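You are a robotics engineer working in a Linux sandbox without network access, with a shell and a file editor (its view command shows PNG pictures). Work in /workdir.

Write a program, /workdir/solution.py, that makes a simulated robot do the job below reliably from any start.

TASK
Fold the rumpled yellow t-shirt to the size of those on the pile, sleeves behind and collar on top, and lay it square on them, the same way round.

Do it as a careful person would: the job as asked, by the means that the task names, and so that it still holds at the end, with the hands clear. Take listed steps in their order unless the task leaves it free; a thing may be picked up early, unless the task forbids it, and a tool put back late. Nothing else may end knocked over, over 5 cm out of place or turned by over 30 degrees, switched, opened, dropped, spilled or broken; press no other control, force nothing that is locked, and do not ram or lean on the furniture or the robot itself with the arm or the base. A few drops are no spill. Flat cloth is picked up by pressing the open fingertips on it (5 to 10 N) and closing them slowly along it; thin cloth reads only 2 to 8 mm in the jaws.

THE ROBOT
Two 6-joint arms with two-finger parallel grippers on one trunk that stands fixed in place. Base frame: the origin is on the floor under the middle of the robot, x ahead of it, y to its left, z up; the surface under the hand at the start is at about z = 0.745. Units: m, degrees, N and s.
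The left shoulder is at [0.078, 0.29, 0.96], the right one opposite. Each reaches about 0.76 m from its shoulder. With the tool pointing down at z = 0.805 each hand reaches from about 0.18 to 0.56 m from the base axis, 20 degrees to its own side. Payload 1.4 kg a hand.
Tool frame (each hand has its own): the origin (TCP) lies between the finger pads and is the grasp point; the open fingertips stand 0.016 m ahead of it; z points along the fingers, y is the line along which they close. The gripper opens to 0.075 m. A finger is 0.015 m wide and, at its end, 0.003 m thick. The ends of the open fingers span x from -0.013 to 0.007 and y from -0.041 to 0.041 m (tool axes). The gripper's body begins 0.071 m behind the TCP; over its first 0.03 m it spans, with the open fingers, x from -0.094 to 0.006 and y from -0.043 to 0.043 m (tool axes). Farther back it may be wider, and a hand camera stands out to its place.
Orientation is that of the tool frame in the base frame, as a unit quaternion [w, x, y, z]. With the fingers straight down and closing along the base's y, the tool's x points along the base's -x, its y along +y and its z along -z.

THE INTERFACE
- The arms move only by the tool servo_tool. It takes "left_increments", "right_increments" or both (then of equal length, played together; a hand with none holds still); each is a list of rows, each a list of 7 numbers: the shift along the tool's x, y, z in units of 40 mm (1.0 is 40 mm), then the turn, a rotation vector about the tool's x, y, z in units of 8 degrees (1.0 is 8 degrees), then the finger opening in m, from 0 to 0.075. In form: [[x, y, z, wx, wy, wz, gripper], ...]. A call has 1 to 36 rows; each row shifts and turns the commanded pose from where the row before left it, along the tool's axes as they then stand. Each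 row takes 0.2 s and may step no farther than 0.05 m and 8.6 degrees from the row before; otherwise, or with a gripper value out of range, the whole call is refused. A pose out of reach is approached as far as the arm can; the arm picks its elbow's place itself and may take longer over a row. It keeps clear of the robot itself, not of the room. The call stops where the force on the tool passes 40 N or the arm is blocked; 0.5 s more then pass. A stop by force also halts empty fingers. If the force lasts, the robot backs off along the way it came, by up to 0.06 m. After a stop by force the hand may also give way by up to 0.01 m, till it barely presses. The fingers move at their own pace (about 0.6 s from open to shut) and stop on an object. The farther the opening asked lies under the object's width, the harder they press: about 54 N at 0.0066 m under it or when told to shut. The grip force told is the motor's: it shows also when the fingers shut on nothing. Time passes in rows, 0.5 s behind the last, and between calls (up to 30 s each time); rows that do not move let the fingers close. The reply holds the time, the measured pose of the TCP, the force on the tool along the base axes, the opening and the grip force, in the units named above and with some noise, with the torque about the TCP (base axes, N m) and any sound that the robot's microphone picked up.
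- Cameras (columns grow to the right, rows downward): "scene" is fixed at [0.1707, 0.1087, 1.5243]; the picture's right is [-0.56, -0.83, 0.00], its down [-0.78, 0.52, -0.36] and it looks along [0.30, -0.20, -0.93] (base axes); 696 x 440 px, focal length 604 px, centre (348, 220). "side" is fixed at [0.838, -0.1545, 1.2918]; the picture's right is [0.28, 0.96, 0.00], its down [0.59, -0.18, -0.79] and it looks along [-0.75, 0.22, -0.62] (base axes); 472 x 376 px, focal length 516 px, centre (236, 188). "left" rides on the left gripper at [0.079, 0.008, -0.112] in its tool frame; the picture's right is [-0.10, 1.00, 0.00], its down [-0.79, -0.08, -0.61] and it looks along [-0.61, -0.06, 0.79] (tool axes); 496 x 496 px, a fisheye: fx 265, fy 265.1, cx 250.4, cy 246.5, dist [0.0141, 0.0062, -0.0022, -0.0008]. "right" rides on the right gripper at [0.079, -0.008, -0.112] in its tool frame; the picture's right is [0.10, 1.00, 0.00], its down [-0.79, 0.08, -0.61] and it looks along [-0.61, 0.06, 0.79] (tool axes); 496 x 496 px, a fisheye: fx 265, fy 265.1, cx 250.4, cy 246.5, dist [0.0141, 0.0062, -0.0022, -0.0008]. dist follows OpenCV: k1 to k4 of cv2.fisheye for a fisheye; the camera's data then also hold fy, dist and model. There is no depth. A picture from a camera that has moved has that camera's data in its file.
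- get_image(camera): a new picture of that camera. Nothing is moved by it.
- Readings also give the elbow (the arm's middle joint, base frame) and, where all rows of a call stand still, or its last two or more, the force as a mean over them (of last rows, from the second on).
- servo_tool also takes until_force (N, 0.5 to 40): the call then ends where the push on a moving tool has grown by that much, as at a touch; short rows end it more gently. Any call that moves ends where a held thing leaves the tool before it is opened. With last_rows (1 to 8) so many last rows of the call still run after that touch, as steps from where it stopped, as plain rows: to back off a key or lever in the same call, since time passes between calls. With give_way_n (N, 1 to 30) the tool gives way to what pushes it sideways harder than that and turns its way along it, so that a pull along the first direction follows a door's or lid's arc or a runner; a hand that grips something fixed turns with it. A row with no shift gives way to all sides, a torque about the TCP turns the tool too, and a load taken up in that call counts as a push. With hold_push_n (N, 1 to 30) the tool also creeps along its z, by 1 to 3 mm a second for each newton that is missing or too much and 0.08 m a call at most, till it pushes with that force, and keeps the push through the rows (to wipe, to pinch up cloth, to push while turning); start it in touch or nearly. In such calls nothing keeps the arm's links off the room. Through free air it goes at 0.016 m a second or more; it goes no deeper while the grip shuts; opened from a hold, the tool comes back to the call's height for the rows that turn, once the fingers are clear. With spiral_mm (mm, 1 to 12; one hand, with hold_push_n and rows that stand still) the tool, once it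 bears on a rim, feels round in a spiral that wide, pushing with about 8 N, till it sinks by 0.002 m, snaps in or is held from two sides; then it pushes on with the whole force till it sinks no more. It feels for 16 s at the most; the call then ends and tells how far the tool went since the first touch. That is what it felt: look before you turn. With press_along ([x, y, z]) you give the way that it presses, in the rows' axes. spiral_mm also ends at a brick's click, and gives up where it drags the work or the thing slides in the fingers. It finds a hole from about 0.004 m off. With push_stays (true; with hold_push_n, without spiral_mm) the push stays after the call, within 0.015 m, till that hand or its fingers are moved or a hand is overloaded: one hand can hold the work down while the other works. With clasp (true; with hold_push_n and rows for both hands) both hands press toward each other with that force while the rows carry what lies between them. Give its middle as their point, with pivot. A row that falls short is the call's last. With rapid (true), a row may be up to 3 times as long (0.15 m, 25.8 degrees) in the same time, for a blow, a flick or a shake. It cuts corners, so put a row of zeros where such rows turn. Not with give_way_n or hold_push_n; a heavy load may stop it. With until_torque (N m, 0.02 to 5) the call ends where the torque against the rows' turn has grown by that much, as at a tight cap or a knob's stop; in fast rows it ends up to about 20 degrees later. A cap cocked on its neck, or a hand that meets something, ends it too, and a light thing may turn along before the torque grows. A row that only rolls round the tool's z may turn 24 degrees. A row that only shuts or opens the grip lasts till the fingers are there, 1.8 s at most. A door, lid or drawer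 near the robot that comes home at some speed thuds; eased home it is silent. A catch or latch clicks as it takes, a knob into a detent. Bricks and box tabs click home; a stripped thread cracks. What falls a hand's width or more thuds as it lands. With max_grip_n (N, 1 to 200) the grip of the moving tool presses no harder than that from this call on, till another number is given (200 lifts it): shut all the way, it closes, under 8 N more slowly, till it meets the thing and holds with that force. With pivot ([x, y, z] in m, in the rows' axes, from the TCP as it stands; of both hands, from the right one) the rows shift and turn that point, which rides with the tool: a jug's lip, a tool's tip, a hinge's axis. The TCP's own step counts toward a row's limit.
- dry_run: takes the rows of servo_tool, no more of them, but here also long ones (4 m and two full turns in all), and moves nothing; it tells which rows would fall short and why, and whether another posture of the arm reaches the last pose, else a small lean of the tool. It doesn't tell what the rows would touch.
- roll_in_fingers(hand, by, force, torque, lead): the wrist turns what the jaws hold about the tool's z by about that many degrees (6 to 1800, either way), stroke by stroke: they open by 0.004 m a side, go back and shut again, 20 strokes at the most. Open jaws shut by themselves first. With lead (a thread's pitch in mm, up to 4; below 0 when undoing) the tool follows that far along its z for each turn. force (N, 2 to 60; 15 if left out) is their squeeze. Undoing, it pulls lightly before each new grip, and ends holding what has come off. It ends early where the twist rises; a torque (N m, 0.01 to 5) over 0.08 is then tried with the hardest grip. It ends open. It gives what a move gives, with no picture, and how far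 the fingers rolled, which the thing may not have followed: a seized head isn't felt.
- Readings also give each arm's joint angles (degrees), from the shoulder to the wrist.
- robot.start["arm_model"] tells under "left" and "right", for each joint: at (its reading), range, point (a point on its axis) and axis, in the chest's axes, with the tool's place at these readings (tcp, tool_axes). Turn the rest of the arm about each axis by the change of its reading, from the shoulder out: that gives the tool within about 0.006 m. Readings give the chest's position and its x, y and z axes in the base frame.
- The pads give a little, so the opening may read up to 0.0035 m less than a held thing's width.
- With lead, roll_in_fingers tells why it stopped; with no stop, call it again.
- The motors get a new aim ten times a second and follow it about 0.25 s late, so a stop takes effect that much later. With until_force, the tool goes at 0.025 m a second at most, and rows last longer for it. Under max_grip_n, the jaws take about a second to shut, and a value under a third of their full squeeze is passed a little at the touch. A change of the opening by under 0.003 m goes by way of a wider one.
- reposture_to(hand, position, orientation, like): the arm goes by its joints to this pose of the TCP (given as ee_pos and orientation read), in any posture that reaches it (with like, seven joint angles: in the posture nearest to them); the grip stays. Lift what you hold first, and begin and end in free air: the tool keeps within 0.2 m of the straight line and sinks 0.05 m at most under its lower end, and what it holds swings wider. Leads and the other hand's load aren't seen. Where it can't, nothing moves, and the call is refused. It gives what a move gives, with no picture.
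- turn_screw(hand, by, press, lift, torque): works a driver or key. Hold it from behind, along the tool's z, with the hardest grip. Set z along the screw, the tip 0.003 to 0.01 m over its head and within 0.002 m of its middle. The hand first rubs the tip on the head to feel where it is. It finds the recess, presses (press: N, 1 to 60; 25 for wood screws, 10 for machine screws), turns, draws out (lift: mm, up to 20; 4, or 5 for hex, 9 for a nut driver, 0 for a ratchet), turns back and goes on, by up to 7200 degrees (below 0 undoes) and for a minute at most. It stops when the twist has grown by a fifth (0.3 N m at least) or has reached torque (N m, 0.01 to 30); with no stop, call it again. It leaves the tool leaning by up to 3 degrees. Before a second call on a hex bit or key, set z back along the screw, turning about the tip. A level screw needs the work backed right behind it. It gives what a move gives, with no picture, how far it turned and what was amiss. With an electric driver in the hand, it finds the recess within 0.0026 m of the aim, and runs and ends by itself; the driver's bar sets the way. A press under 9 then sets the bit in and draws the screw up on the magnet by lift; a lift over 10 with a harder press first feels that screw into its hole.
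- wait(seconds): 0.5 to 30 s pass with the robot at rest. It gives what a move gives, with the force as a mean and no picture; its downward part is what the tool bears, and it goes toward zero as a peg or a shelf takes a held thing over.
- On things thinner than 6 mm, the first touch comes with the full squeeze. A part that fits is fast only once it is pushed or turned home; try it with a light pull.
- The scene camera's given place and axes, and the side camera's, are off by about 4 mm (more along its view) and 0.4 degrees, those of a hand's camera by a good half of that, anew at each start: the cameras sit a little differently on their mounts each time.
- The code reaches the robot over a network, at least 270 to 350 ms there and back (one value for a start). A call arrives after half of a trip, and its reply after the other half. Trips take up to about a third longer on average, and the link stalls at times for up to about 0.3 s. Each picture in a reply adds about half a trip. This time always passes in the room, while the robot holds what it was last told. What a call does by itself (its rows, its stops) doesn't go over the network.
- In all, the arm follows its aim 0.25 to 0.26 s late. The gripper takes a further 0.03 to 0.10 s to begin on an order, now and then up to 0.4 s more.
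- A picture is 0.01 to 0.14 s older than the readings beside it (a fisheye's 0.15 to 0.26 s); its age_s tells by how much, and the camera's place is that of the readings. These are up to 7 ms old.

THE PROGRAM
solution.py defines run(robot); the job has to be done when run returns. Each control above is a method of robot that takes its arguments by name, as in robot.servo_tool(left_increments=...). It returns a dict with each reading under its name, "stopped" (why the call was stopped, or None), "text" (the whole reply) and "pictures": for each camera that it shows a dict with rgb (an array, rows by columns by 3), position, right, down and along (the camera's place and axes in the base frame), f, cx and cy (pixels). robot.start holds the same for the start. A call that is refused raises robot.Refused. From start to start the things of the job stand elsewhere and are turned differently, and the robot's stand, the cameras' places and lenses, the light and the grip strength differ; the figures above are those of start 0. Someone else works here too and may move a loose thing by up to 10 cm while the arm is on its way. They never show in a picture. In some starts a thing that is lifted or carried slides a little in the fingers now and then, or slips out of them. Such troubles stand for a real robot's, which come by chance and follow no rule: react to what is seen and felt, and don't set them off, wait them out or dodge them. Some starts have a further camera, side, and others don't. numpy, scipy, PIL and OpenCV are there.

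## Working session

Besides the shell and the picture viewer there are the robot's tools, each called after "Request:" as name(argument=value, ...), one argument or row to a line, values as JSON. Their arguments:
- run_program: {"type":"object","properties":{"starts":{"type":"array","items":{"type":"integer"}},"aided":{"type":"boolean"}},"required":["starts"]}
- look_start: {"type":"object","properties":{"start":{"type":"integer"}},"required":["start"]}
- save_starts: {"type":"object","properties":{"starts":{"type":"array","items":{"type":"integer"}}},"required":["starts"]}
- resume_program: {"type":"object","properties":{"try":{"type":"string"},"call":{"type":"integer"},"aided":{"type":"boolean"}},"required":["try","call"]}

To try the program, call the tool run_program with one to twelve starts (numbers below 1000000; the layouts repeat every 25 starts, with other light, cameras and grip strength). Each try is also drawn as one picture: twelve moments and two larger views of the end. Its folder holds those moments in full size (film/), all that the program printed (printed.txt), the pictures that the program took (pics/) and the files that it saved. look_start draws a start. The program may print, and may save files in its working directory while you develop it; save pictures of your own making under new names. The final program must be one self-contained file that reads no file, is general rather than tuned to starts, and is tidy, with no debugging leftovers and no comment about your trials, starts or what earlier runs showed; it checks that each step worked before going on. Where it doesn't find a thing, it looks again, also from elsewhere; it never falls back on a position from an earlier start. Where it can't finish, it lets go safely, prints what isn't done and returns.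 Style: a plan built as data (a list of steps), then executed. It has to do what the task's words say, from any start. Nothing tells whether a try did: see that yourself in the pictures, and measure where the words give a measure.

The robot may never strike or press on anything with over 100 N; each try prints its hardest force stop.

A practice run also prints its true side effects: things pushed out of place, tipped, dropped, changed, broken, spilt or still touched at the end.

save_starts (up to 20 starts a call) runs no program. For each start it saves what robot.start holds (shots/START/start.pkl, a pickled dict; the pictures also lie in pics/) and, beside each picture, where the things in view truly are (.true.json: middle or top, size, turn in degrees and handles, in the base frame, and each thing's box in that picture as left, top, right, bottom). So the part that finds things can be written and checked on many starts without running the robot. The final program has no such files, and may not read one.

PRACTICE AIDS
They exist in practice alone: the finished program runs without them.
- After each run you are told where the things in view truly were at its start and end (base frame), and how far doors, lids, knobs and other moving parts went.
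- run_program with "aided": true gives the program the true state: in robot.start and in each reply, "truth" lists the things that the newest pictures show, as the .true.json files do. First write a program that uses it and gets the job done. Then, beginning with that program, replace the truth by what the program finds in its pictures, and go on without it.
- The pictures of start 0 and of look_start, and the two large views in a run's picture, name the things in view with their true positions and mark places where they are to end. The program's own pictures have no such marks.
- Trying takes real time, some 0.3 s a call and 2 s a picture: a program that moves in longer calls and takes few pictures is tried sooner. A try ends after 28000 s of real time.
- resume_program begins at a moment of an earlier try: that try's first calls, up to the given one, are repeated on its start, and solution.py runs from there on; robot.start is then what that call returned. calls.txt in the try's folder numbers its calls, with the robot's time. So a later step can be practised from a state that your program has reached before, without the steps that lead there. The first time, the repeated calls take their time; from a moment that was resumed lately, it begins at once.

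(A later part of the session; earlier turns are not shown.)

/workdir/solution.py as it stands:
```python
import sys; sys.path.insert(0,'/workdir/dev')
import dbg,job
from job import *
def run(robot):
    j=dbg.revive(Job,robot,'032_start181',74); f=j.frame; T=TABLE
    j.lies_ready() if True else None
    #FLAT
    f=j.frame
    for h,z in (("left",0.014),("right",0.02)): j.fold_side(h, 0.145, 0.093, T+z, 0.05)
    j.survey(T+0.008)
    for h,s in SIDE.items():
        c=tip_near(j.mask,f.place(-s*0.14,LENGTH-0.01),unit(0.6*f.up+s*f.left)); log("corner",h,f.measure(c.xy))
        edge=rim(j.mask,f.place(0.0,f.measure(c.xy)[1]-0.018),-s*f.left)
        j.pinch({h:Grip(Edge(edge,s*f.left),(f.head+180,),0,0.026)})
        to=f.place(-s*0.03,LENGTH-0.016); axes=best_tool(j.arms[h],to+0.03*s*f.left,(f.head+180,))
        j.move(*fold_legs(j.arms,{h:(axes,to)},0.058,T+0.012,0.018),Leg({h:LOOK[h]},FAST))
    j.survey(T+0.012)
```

View /workdir/pics/v.jpg

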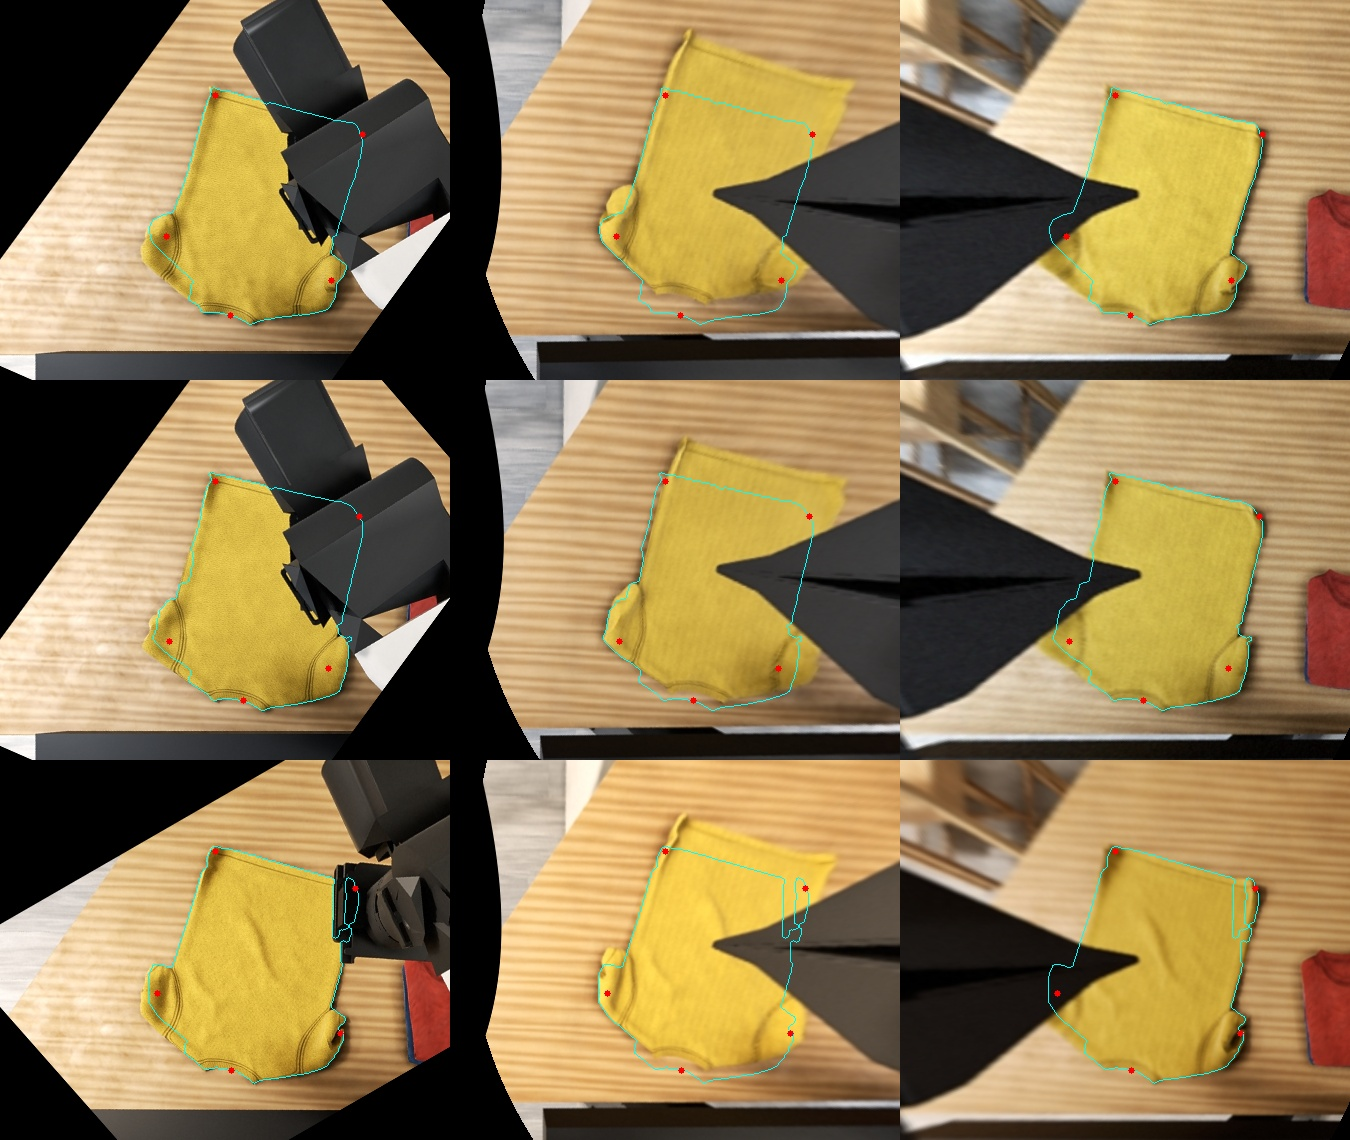

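```bash
cd /workdir; ls dev; wc -l dev/core.py dev/shirt.py dev/job.py; cat dev/build.py; cat dev/job.py
```

```text
__pycache__
act.py
bank.pkl
bank.py
bk.py
build.py
cls.py
core.py
core_v1.py
core_v6.py
dbg.py
em.py
ex.py
exp014.py
exp017.py
expB.py
expU.py
fake.py
fin.py
fits.pkl
ft.py
grips.py
hm.py
job.py
job_v2.py
job_v3.py
job_v4.py
job_v5.py
job_v6.py
kin.py
lg.sh
lib0.py
lib1.py
load.py
m_left.png
m_right.png
m_scene.png
mont.py
pat.txt
probe20.py
prof.py
reg.pkl
reg.py
s.png
sh.py
sheet.py
shirt.py
shirt_v1.py
sn.py
st2.py
st3.py
surv.py
t1.py
t10.py
t11.py
t12.py
t13.py
t14.py
t15.py
t16.py
t17.py
t18.py
t2.py
t3.py
t4.py
t5.py
t6.py
t7.py
t8.py
t9.py
vis.py
wr.py
xv.py
zoom.py
zz.py
  474 dev/core.py
  289 dev/shirt.py
  697 dev/job.py
 1460 total
"""build.py clean | debug [python lines to append]"""
import sys,re,os
os.chdir('/workdir/dev')
mode=sys.argv[1]; out=[]
HEAD=open('head.txt').read() if os.path.exists('head.txt') else ''
for name in ('core','shirt','job'):
    for line in open(name+'.py').read().split('\n'):
        if re.match(r'from (core|shirt) import \*',line): continue
        if mode=='clean':
            if line.endswith('#dbg'): continue
            m=re.match(r'( *).*#clean: (.*)',line)
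            if m: line=m.group(1)+m.group(2)
        out.append(line)
    out.append('')
text=re.sub(r'\n{4,}','\n\n\n','\n'.join(out)).rstrip()+'\n'
if mode=='debug':
    src=open('dbg.py').read().replace('from core import SHAPE,morph,to_cell','SHAPE,morph,to_cell=(G[k] for k in ("SHAPE","morph","to_cell"))')
    text=f"import sys,types\ndbg=sys.modules['dbg']=types.ModuleType('dbg'); dbg.G=globals(); exec({src!r},dbg.__dict__)\n"+text+'\n'.join(sys.argv[2:])+'\n'
else:
    text=HEAD+text
    assert not re.search(r'dbg|ST\[|ST\.|\blog\(\'',text)
compile(text,'solution.py','exec')
open('/workdir/solution.py','w').write(text); print(mode,len(text.split('\n')),'lines')
from shirt import *
import dbg  #dbg

# ---------------------------------------------------------------- movements

SIDE = {"left": 1, "right": -1}
FAST = 0.10                 # metres a row in free air
PILE_TOP = TABLE + 0.042
PILE_SIZE = (0.186, 0.226)  # width and length of a folded shirt
FOLDED = folded_outline(*PILE_SIZE)
BOX = np.array([(-0.5, 0.0), (0.5, 0.0), (0.5, 1.0), (-0.5, 1.0)])
HEM_SPAN = 0.297            # between two hands that hold the hem's corners
LAST_ROUND = 1200.0         # seconds; after this time a shirt that is not quite neat is not folded anew
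TIME_LIMIT = 1900.0

PARK = {"left": To([0.17, 0.47, 1.02], tool(35, 15), 0.0), "right": To([0.17, -0.47, 1.02], tool(-35, 15), 0.0)}
LOOK = {"left": To([0.37, 0.37, 1.10], tool(-30, 22, -60), 0.0), "right": To([0.37, -0.16, 1.10], tool(30, 22, 60), 0.0)}
ASIDE = {"left": To([0.22, 0.40, 1.05], tool(20, 15, -50)), "right": To([0.22, -0.40, 1.05], tool(-20, 15, 50))}
OVER_PILE = [{**LOOK, "right": To([0.38, -0.27, 1.10], tool(15, 24, -100), 0.0)},
             {**LOOK, "right": To([0.38, -0.27, 1.10], tool(-15, 24, 100), 0.0)}]
SIGHTS = [
    LOOK,
    {"left": To([0.25, 0.26, 0.96], tool(-60, 15)), "right": To([0.30, -0.28, 0.96], tool(60, 15))},
    {"left": To([0.55, 0.20, 0.92], tool(-15, 20, -30)), "right": To([0.53, -0.12, 0.92], tool(20, 20, 30))},
    {"left": To([0.36, 0.16, 0.96], tool(0, 10, 20)), "right": To([0.30, -0.08, 0.90], tool(10, 5, -10))},
]


@dataclass
class Grip:
    """How one hand is to pinch an edge."""
    edge: Edge
    heads: tuple            # the tool leans toward one of these headings, rather the first, and closes across it
    lean: float = 0.0       # degrees at least
    depth: float = 0.028    # how far into the cloth the pinch reaches
    opening: float = 0.04
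    scoop: float = 0.0      # degrees by which the outer finger is tipped down
    z: float = TABLE


@dataclass
class Line:
    """Where the two hands stand: their middle, and the heading from the right one to the left."""
    middle: tuple
    head: float = 90.0

    def ends(self, width):
        return {h: np.array(self.middle) + s * width / 2 * direction(self.head) for h, s in SIDE.items()}


@dataclass
class Lay:
    """The shirt hangs from both hands at one line and is drawn out over the table to another."""
    hang: Line
    end: Line
    heads: tuple            # of the left and the right tool at the end


def tips_at(r, xy, z, grip=None):
    return To(at(xy, z) - TIP * r[:, 2], r, grip)


def fingertips(arm):
    p, r = arm.pose()
    return p + TIP * r[:, 2]


def uncrossed(arms, left, right, gap):
    """Whether each hand, at its place, keeps well to its own side of the other arm."""
    places = {"left": left, "right": right}
    for h, other in (HANDS, HANDS[::-1]):
        along, offset = places[other] - arms[other].base, places[h] - arms[other].base
        if offset @ along < along @ along and SIDE[h] * offset @ across(unit(along)) < gap:
            return False
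    return True


def end_grip(edge, depth=0.03, z=TABLE):
    """A pinch across a tip of the cloth."""
    return Grip(edge, tuple(sorted((heading(edge.inward), heading(-edge.inward)), key=abs)), 0, depth, 0.05, z=z)


def corner_grip(edge, twist):
    """A pinch along the diagonal of one of the hem's corners."""
    return Grip(edge, (heading(edge.inward) + twist, heading(edge.inward) - twist / 2), 12, 0.032, 0.045)


def tool_choices(arm, xy, heads, lean=0.0):
    """Tool axes that reach this place of the table with both fingertips level, the best first."""
    bearing, reach = arm.bearing(xy), arm.reach(xy)
    options, given = [], []
    for off in range(-112, 113, 4):
        facing = np.cos(np.radians(off))
        pitches = [p for p in range(int(lean), 47) if reach + 0.025 * (facing - 1) - 0.0047 * p * facing < 0.457]
        off_trunk = abs(np.cos(np.radians(bearing + off))) <= np.interp(xy[0], [0.21, 0.29], [0.25, 1.0])
        if pitches and off_trunk:
            astray = min(abs(wrap(bearing + off - head)) + 25 * rank for rank, head in enumerate(heads))
            options.append((astray + 0.6 * pitches[0] + 0.12 * abs(off + 30 * SIDE[arm.name]), bearing + off, pitches[0]))
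    for _, head, pitch in sorted(options):
        if all(abs(head - other) > 14 for other in given):
            to = tips_at(tool(head, pitch), xy, TABLE + 0.03)
            p, r = arm.true_chain(arm.posture(to.p, to.r))[:2]
            if np.linalg.norm(p - to.p) < 0.002 and np.linalg.norm(turn_between(r, to.r)) < 0.06:
                given.append(head)
                log('   axes', arm.name, np.round(xy, 3), 'wanted', np.round(wrap(np.array(heads))), 'got', round(head), pitch)  #dbg
                yield to.r


def best_tool(arm, xy, heads, lean=0.0):
    return next(tool_choices(arm, xy, heads, lean), tool(arm.bearing(xy), 46))


def hanging(arm, xy, z):
    """The hand holds something up high, its camera to the outside."""
    pitch = np.interp(arm.reach(xy), [0.2, 0.7], [51, 85]) + (z - 1.2) * 100
    roll = np.interp(arm.reach(xy), [0.25, 0.4], [0, -60 * SIDE[arm.name]])
    return tips_at(tool(0.9 * arm.bearing(xy), min(pitch, 88), roll), xy, z)


def carrying(arms, frame, down, z, half):
    """Both hands hold one edge of the folded shirt, across the frame, leaning toward each other."""
    poses = {}
    for h, s in SIDE.items():
        xy = frame.place(s * half, down)
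        bearing, reach = arms[h].bearing(xy), arms[h].reach(xy)
        head = np.clip(wrap(frame.head - s * 85 - bearing), *np.interp(reach, [0.42, 0.62], [100, 20]) * np.array([-1, 1])) + bearing
        pitch = np.interp(reach, [0.5, 0.7], [24, 51]) + (z - 0.8) * np.interp(reach, [0.3, 0.6], [-40, 60])
        forward = np.radians(np.interp(z, [0.8, 1.0], [0, 22]) * np.interp(reach, [0.35, 0.55], [1, 0]))
        poses[h] = tips_at(turn(forward * np.cross(at(direction(bearing), 0.0), UP)) @ tool(head, pitch), xy, z)
    return poses


def shake(poses, stroke):
    down = Leg({h: To(np.array(to.p) - stroke * UP) for h, to in poses.items()}, 0.14)
    return [down, Leg(poses, 0.14)] * 2


def pinch_legs(arms, grips, axes):
    """Come down astride the edge, press on it and close along the table."""
    stages = [{} for _ in range(5)]
    for h, grip in grips.items():
        way = at(grip.edge.inward, 0.0)
        r = turn(np.radians(grip.scoop) * np.cross(way, UP)) @ axes[h]
        span, slant = grip.opening * abs(r[:, 1] @ way), grip.opening / 2 * abs(r[2, 1]) * UP
        touch = at(grip.edge.xy, grip.z) + (grip.depth - 0.275 * grip.opening - 0.225 * span) * way + slant - TIP * r[:, 2]
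        sink = np.interp(arms[h].reach(touch), [0.22, 0.55], [0.007, 0.014])
        # A pressing arm gives way outward from its shoulder, so the push is aimed back by as much.
        pressed = touch - sink * UP - 0.75 * sink * at(direction(arms[h].bearing(touch)), 0.0)
        poses = [To(touch + 0.07 * UP, r, grip.opening), To(touch + 0.06 * UP, r), To(touch + 0.012 * UP, r),
                 To(pressed, r), To(pressed + 0.25 * span * way - slant + 0.001 * UP, r, 0.0)]
        for stage, pose in zip(stages, poses):
            stage[h] = pose
    return [Leg(stages[0], FAST), Leg(stages[1]), Leg(stages[2]), Leg(stages[3], rows=3), Leg(stages[4], rows=4)]


def release_legs(ends, z, sweep, opening=0.035, lead=0.008):
    """Let go at each hand's (axes, place, way), stroke the freed end flat along the way, and rise."""
    def stage(along, height, grip=None):
        return {h: tips_at(r, xy + (lead + along) * way, z + height, grip) for h, (r, xy, way) in ends.items()}

    return [Leg(stage(0.0, 0.004, opening), rows=3), Leg(stage(sweep, 0.002), 0.02), Leg(stage(sweep + 0.006, 0.075))]


def fold_legs(arms, ends, height, z, sweep):
    """Carry what is pinched over in an arc to each hand's (axes, place), and let it go there."""
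    starts = {h: (arms[h].aim()[1], fingertips(arms[h])[:2]) for h in ends}
    legs, count = [], 6 if height < 0.1 else 8
    for share in np.arange(1, count + 1) / count:
        along = 0.3 * (1 - np.cos(np.pi * share)) + 0.4 * share
        level = TABLE + (z - TABLE) * share + height * np.sin(np.pi * share)
        legs.append(Leg({h: tips_at(turn(share * turn_between(r, ends[h][0])) @ r, xy + (ends[h][1] - xy) * along, level)
                         for h, (r, xy) in starts.items()}, 0.035))
    return legs + release_legs({h: (r, xy, unit(xy - starts[h][1])) for h, (r, xy) in ends.items()}, z, sweep)


# ---------------------------------------------------------------- the job

class Unfinished(Exception):
    """The job cannot be brought to its end."""


class Job:
    def __init__(self, robot):
        self.body = Body(robot)
        self.arms, self.move = self.body.arms, self.body.move
        self.grain = self.pile = self.views = self.mask = self.frame = self.package = None
        self.moves = [None]     # the unfolding moves made so far
        self.put_down = {}      # where each hand let go at the end of the last one
        self.missed = []        # where pinches have failed since then

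    # ---- looking

    def hand_view(self, hand, z):
        """A hand camera's view, set right by the grain of the table where that shows."""
        picture = self.body.picture(hand)
        found = match_grain(View(picture), self.grain, 1.4)
        return View(moved(picture, found[0]) if found else picture, z)

    def survey(self, z=TABLE + 0.003):
        """Find the shirt, from all three cameras; if it doesn't show, from elsewhere."""
        for sight in [LOOK, *OVER_PILE, *SIGHTS[1:]]:
            self.move(Leg(sight, FAST), Leg({}, rows=2))
            self.views = [View(self.body.picture("scene"), z)] + [self.hand_view(h, z) for h in HANDS]
            self.mask = shirt_mask(self.views)
            dbg.truth(); save('survey', dbg.draw(self.views, self.mask)); dbg.state(self)  #dbg
            if area(self.mask) > 0.008:
                return
        raise Unfinished("the yellow shirt is nowhere to be seen")

    def calibrate(self):
        """Learn how the arms truly stand, by matching the table's grain between the cameras."""
        self.move(Leg(PARK, FAST))
        self.grain = View(self.body.picture("scene")).grain()
        learnt = dict.fromkeys(HANDS, 0)
        for sight in SIGHTS:
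            self.move(Leg(sight, FAST), Leg({}, rows=2))
            for h, arm in self.arms.items():
                view = View(self.body.picture(h))
                found = match_grain(view, self.grain, 3.5 if learnt[h] else 8.4)
                if found:
                    learnt[h] += arm.learn(view.picture["position"], *found)
        for h in HANDS:
            if not learnt[h]:
                print(f"The {h} arm could not be calibrated and goes by its readings.")

    def look_at_pile(self, z, sights=OVER_PILE):
        views = []
        for sight in sights:
            self.move(Leg(sight, FAST), Leg({}, rows=2))
            views.append(self.hand_view("right", z))
        return views

    def find_pile(self):
        for sights in (OVER_PILE, SIGHTS):
            views = self.look_at_pile(PILE_TOP - 0.007, sights)
            share, frame = fit_pile(views, FOLDED)
            log('pile', share, frame, ST.get('pile')); save('pile', dbg.draw(views, fill(frame.place(*FOLDED.T)) if frame else None))  #dbg
            if share > 0.6:
                self.pile = frame
                return
        raise Unfinished("the pile is nowhere to be seen")

    # ---- holding

    def holds(self, hand):
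        return self.arms[hand].grip < 0.001 and self.arms[hand].width > 0.0008

    def reach_for(self, grips):
        """The legs that make these pinches; None if the arms cannot."""
        choices = {h: tool_choices(self.arms[h], g.edge.xy + g.depth / 2 * g.edge.inward, g.heads, g.lean)
                   for h, g in grips.items()}
        axes, short = {}, list(grips)
        # A dry run goes by the fingers as they stand.
        if any(self.arms[h].grip < g.opening for h, g in grips.items()):
            self.move(Leg({h: To(grip=g.opening + 0.006) for h, g in grips.items()}, rows=2))
        for _ in range(6):
            axes.update({h: next(choices[h], None) for h in short if h in grips})
            if any(r is None for r in axes.values()):
                break
            legs = pinch_legs(self.arms, grips, axes)
            short = self.body.falling_short(*legs)
            if not short:
                return legs
        return None

    def pinch(self, grips, legs=None):
        """Take hold; a hand that comes up empty tries again a little deeper in the cloth."""
        for _ in range(3):
            legs = legs or self.reach_for(grips)
            if not legs:
                raise Trouble("the place to pinch is out of reach")
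            try:
                self.move(*legs)
                grips = {h: replace(g, depth=g.depth + 0.012) for h, g in grips.items() if not self.holds(h)}
            except Trouble as trouble:
                print(f"A pinch was cut short: {trouble}")
            if not grips:
                return
            log('REPINCH', list(grips))  #dbg
            self.rise(grips)
< truncated lines 384-529 >
...nward).astype(int)[::-1])]
                yield "string", {hand: end_grip(tip, 0.036 if heap else 0.03, PILE_TOP if on_pile else TABLE)}

    def string_out(self, hand):
        """Shake the shirt out from the one hand that holds it, and draw it out along the table."""
        other, shift = HANDS[hand == "left"], self.room()
        top, end = np.array([0.52, -0.08 + shift]), np.array([0.32, 0.42 + shift] if hand == "left" else [0.38, 0.15])
        high = {hand: To(at(top, 1.28), tool(self.arms[hand].bearing(top), 88))}
        r, way = tool(self.arms[hand].bearing(end) * 0.5, 5), unit(end - top)
        self.carry(Leg({hand: To(self.arms[hand].pose()[0] + 0.10 * UP), other: ASIDE[other]}, 0.07), Leg(high, 0.07),
                   *shake(high, 0.08), Leg({hand: tips_at(r, end - 0.05 * way, TABLE + 0.07)}, 0.06),
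                   Leg({hand: tips_at(r, end, TABLE + 0.02)}))
        self.move(*release_legs({hand: (r, end, way)}, TABLE + 0.02, 0.012, 0.05))
        self.put_down = {hand: end}
        return "string"

    def span(self):
        return float(np.linalg.norm(fingertips(self.arms["left"]) - fingertips(self.arms["right"])))

    def held(self, line, width, z):
        return {h: hanging(self.arms[h], xy, z) for h, xy in line.ends(width).items()}

    def stretch(self, line, z):
        """Lift the shirt and draw the hands apart till it holds them back; the width that it has between them."""
        places = {h: self.arms[h].pose()[0] for h in HANDS}
        legs = [Leg({h: To(places[h] + at(0.25 * (xy - places[h][:2]), 0.08)) for h, xy in line.ends(self.span()).items()}, 0.06)]
        for width in np.arange(max(self.span() + 0.035, 0.2), 0.60, 0.04):
            self.carry(*legs, Leg(self.held(line, width, z), 0.07))
            legs, short = [], width - self.span()
            log('   stretch', round(width, 3), round(short, 3))  #dbg
            if short > 0.02:
                return min(self.span() - 0.25 * short, 0.50)
        return 0.50

    def lay(self, name):
        """Shake the shirt out between both hands, and lay it down; the name of the move that it has become."""
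        middle = Line((0.47, 0.13))
        width = self.stretch(middle, 1.24)
        if width < 0.23:
            self.move(Leg({"right": To(grip=0.05)}, rows=2))
            return self.string_out("left")
        if name == "away" and width > HEM_SPAN + 0.05:
            name = "ends"
        if name == "aside":
            width = min(width, HEM_SPAN + 0.01)
        lay, level = self.course(name, width), TABLE + np.interp(width, [0.35, 0.42], [0.42, 0.37])
        log('   LAY', name, round(width, 3))  #dbg
        ends = lay.end.ends(width - 0.012)
        back = across(direction(lay.end.head))
        back *= np.sign(back @ np.subtract(lay.hang.middle, lay.end.middle))
        inward = {h: unit(back - s * direction(lay.end.head)) for h, s in SIDE.items()}
        axes = {h: best_tool(self.arms[h], ends[h] - 0.02 * back, (head,), 10) for h, head in zip(HANDS, lay.heads)}
        high = self.held(middle, width, 1.24)
        self.carry(Leg(high), *shake(high, 0.06), Leg(self.held(lay.hang, width, level + 0.03), 0.05), Leg({}, rows=2))
        self.move(Leg(self.held(replace(lay.hang, middle=lay.hang.middle - 0.015 * back), width, level - 0.01)),
                  Leg({h: tips_at(axes[h], xy + 0.07 * back, TABLE + 0.03) for h, xy in lay.end.ends(width).items()}, 0.05),
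                  Leg({h: tips_at(axes[h], ends[h], TABLE + 0.012) for h in HANDS}, 0.025),
                  *release_legs({h: (axes[h], ends[h], unit(-back - inward[h])) for h in HANDS}, TABLE + 0.012, 0.02))
        self.put_down = {h: ends[h] - 0.025 * inward[h] for h in HANDS}
        return name

    def lies_ready(self):
        """Whether the shirt's body lies flat and face down, its collar toward the robot."""
        if area(self.mask) < 0.11:
            return False
        share, f = fit_outline(self.mask, OUTLINE)
        wanted, self.frame = fill(f.place(*OUTLINE.T)), f
        chest, skirt = (overlap(self.mask & part, wanted & part) for part in (f.patch(0.14, -0.08, 0.23), f.patch(0.3, 0.23, 0.5)))
        log('   flat', round(share, 3), round(chest, 3), round(skirt, 3), round(area(self.mask), 3), f, round(area(print_mask(self.views)) * 1e4))  #dbg
        return (share > 0.86 and chest > 0.95 and skirt > 0.92 and not self.face_up()
                and abs(wrap(f.head - 165)) < 14 and f.top[0] > 0.205 and self.arms["right"].reach(f.place(0.07, LENGTH)) < 0.655)

    def lay_out(self):
        self.survey()
        while not self.lies_ready():
            if self.body.time > TIME_LIMIT:
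                raise Unfinished("the shirt did not come to lie flat in time")
            for name, grips in self.unfolding_moves():
                log('MOVE?', name, {h: g.edge.xy.round(3).tolist() for h, g in grips.items()})  #dbg
                places = [grip.edge.xy for grip in grips.values()]
                legs = all(np.linalg.norm(xy - old) > 0.02 for xy in places for old in self.missed) and self.reach_for(grips)
                if legs:
                    break
            else:
                raise Unfinished("no end of the shirt can be reached")
            self.missed = self.missed[-2:] + places
            self.pinch(grips, legs)
            self.missed, self.put_down = [], {}
            self.moves.append("dropped")
            self.moves[-1] = self.string_out(*grips) if name == "string" else self.lay(name)
            self.survey()
        self.moves.append("folded")
        self.put_down = {}

    # ---- folding; the shirt's collar is toward the robot, so each hand works at the side opposite in sign

    def fold_side(self, hand, down, line, z, sweep, slack=0.0, lift=0.01):
        """Pinch this hand's edge of the shirt so far from the collar, and turn it over about a line so far from the middle."""
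        f, s = self.frame, SIDE[hand]
        edge = rim(self.mask, f.place(0.0, down), -s * f.left)
        out = abs(f.measure(edge)[0]) - line
        log('   side', hand, round(down, 3), round(out + line, 3))  #dbg
        if out > 0.015:
            self.pinch({hand: Grip(Edge(edge, s * f.left), (f.head + 180,))})
            to = f.place(-s * (line - out + 0.019), down + 0.003 - slack)
            axes = best_tool(self.arms[hand], to + 0.03 * s * f.left, (f.head + 180,))
            self.move(*fold_legs(self.arms, {hand: (axes, to)}, 0.55 * out + lift, z, sweep), Leg({hand: LOOK[hand]}, FAST))

    def fold_hem_corners(self):
        for h in HANDS:
            self.fold_side(h, LENGTH - 0.045, 0.081, TABLE + 0.012, 0.018)
        self.survey(TABLE + 0.006)

    def fold_sleeves(self):
        f = self.frame
        for h, line, height in (("left", 0.098, 0.014), ("right", 0.082, 0.02)):
            self.fold_side(h, 0.145, line, TABLE + height, 0.05)
        self.survey(TABLE + 0.012)
        chest = f.patch(0.3, -0.05, 0.21)
        share = overlap(self.mask & chest, fill(f.place(*FOLDED.T)) & chest)
        log('   chest', round(share, 3))  #dbg
        if share < 0.7:
            raise Trouble("the sleeves did not stay folded in")

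    def bulges(self):
        """For each hand whose side of the shirt stands out too far: how far from the collar it does so most."""
        side, down = self.frame.measure(cells_of(self.mask))
        side, down = side[down < LENGTH - 0.03], down[down < LENGTH - 0.03]
        excess = {h: -s * side - np.interp(down, [0.2, 0.3], [0.114, 0.104]) for h, s in SIDE.items()}
        return {h: float(np.median(down[e > e.max() - 0.003])) for h, e in excess.items() if e.max() > 0}

    def tuck_in(self):
        for _ in range(2):
            bulges = self.bulges()
            log('   bulges', bulges)  #dbg
            for h, down in bulges.items():
                self.fold_side(h, min(down, LENGTH - 0.045), 0.082, TABLE + 0.02, 0.025)
            if bulges:
                self.survey(TABLE + 0.012)
        self.measure((PILE_SIZE[0], LENGTH), 0.85, "the sides did not stay folded in")

    def measure(self, size, least, failure):
        """Make sure that the shirt lies folded to about this size."""
        self.package = fit_package(self.mask, self.frame, size)
        log('   PKG', self.package)  #dbg
        if self.package.share < least or np.abs(np.subtract(self.package.size, size)).max() > 0.035:
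            raise Trouble(failure)
        self.frame = self.package.frame

    def fold_in_half(self):
        f, (width, length), grips = self.frame, self.package.size, {}
        for h, s in SIDE.items():
            corner = tip_near(self.mask, f.place(-s * (width / 2 - 0.01), length - 0.005), unit(f.up + s * f.left))
            if not corner:
                raise Trouble("a corner of the hem is not where it should be")
            grips[h] = Grip(corner, (f.head + 180 - s * 45,), 25, 0.036, 0.048)
        self.pinch(grips)
        half = self.span() / 2 + 0.002
        log('   half', half)  #dbg
        ends = {h: (tool(f.head + 180 - s * 100, 32), f.place(-s * half, 0.046)) for h, s in SIDE.items()}
        self.move(*fold_legs(self.arms, ends, 0.125, TABLE + 0.024, 0.028))
        self.survey(TABLE + 0.018)
        self.measure((PILE_SIZE[0], LENGTH / 2), 0.86, "the shirt did not stay folded in half")

    # ---- stacking

    def stack(self):
        """Lift the folded shirt by its fold, and lay it on the pile the other way up, collar first."""
        f, (width, length) = self.frame, self.package.size
        folds = {h: Edge(rim(self.mask, f.place(-s * (width / 2 - 0.03), 0.1), -f.up), f.up) for h, s in SIDE.items()}
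        self.pinch({h: Grip(folds[h], (f.head + 180 - s * 90,), 24, 0.04, 0.06, 4) for h, s in SIDE.items()})
        half, turned = self.span() / 2 + 0.003, Frame(f.place(0.0, length), wrap(f.head + 180))

        def over(frame, down, z):
            return carrying(self.arms, frame, down, z, half)

        self.carry(Leg(over(turned, 0.05, 0.85)), Leg(over(turned, 0.13, 0.96)), Leg(over(turned, 0.13, 1.06)))
        g, last = Frame(self.pile.place(0.006, 0.0), self.pile.head), 0.092 + length / 2
        self.carry(Leg(over(g, 0.0, 1.06)), Leg(over(g, -0.025, PILE_TOP + 0.235), 0.02), Leg({}, rows=2))
        end = over(g, last, PILE_TOP + 0.02)
        self.carry(Leg(over(g, 0.015, PILE_TOP + 0.2), 0.02), Leg(over(g, last - 0.03, PILE_TOP + 0.052), 0.025), Leg(end, 0.02))
        try:
            self.move(*release_legs({h: (end[h].r, g.place(s * half, last), -g.up) for h, s in SIDE.items()},
                                    PILE_TOP + 0.022, 0.015, 0.04, 0.012))
        except Trouble:
            self.let_go()

    def flaws(self):
        """What may be amiss with the shirt as it lies on the pile, each as a share of what is allowed."""
        self.views = self.look_at_pile(PILE_TOP + 0.014)
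        self.mask, front = shirt_mask(self.views), print_mask(self.views)
        save('end', dbg.draw(self.views, self.mask, self.pile.place(*FOLDED.T))); dbg.truth()  #dbg
        if area(self.mask) < 0.01 or area(front) < 0.0015:
            return {"its front does not show on the pile": np.inf}
        shirt = fit_package(self.mask, self.pile, PILE_SIZE)
        corners = [frame.place(*(BOX * size).T) for frame, size in ((shirt.frame, shirt.size), (self.pile, PILE_SIZE))]
        off = np.abs(np.subtract(self.pile.measure(corners[0]), self.pile.measure(corners[1]))).max()
        red = area(np.all([view.red for view in self.views], 0))
        extent = np.ptp(shirt.frame.measure(cells_of(self.mask)), axis=1)
        log('END', shirt, 'off', round(off, 3), 'print', round(area(front) * 1e4), 'red', round(red * 1e4), self.pile)  #dbg
        return {"it is not square": (1 - shirt.share) / 0.1,
                "it is smaller than the pile": np.subtract(PILE_SIZE, shirt.size).max() / 0.018,
                "it is larger than the pile": (extent - PILE_SIZE).max() / 0.03,
                "something sticks out": shirt.jut / 0.015,
                "it is off the pile's edges": max(off / 0.025, red / 0.006),
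                "its front is off the middle": abs(shirt.frame.measure(cells_of(front).mean(0))[0]) / 0.022}

    def take_off(self):
        """Take the shirt off the pile by its middle, without pressing down to the shirt beneath."""
        middle = Edge(cells_of(self.mask).mean(0), self.pile.up)
        self.pinch({"right": Grip(middle, (90.0, 0.0), 10, 0.025, 0.05, z=PILE_TOP + 0.018)})
        self.moves.append(self.string_out("right"))

    def check(self):
        """Leave the shirt if it is neat, and well so while there is time to fold it anew."""
        allowed, shares = np.interp(self.body.time, [LAST_ROUND / 2, LAST_ROUND], [0.85, 1.0]), self.flaws()
        log('SHARES', {k: round(float(v), 2) for k, v in shares.items()})  #dbg
        if ST.get('after'): ST['after'](self)  #dbg
        flaws = ", ".join(flaw for flaw, share in shares.items() if share > allowed)
        if flaws and self.body.time > LAST_ROUND:
            raise Unfinished(f"the shirt is not neat ({flaws})")
        if flaws:
            if area(self.mask & fill(self.pile.place(*FOLDED.T))) > 0.01:
                self.take_off()
            raise Trouble(flaws)
        self.move(Leg(PARK, FAST))


@dataclass
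class Step:
    """One step of the plan, and the step to go back to if it goes wrong."""
    what: str
    do: object
    fall_back: object = None


PLAN = [
    Step("calibrate the arms", Job.calibrate),
    Step("find the pile", Job.find_pile),
    Step("lay the shirt out flat, face down", Job.lay_out),
    Step("fold the hem's corners in", Job.fold_hem_corners, Job.lay_out),
    Step("fold the sleeves in", Job.fold_sleeves, Job.lay_out),
    Step("tuck in what stands out", Job.tuck_in, Job.lay_out),
    Step("fold the hem up to the collar", Job.fold_in_half, Job.lay_out),
    Step("look at the pile again", Job.find_pile),
    Step("turn the shirt over onto the pile", Job.stack, Job.lay_out),
    Step("check the result", Job.check, Job.lay_out),
]


def run(robot):
    job, index = ST.get('resume') or (Job(robot), 0)  #clean: job, index = Job(robot), 0
    while index < len(PLAN):
        step = PLAN[index]
        log('STEP', step.what, job.body.time)  #dbg
        try:
            if job.body.time > TIME_LIMIT + 200:
                raise Unfinished("the time is up")
            step.do(job)
            index += 1
        except (Trouble, robot.Refused) as trouble:
            print(f"Could not {step.what}: {trouble}. Trying again.")
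            log('TROUBLE', trouble)  #dbg
            job.let_go()
            if step.fall_back and ST.get('once'): return  #dbg
            if step.fall_back:
                index = [other.do for other in PLAN].index(step.fall_back)
        except Unfinished as reason:
            job.let_go()
            print(f"Stopped, as {reason}. Not done: " + "; ".join(other.what for other in PLAN[index:]) + ".")
            return
    print("The shirt lies folded on the pile.")
```

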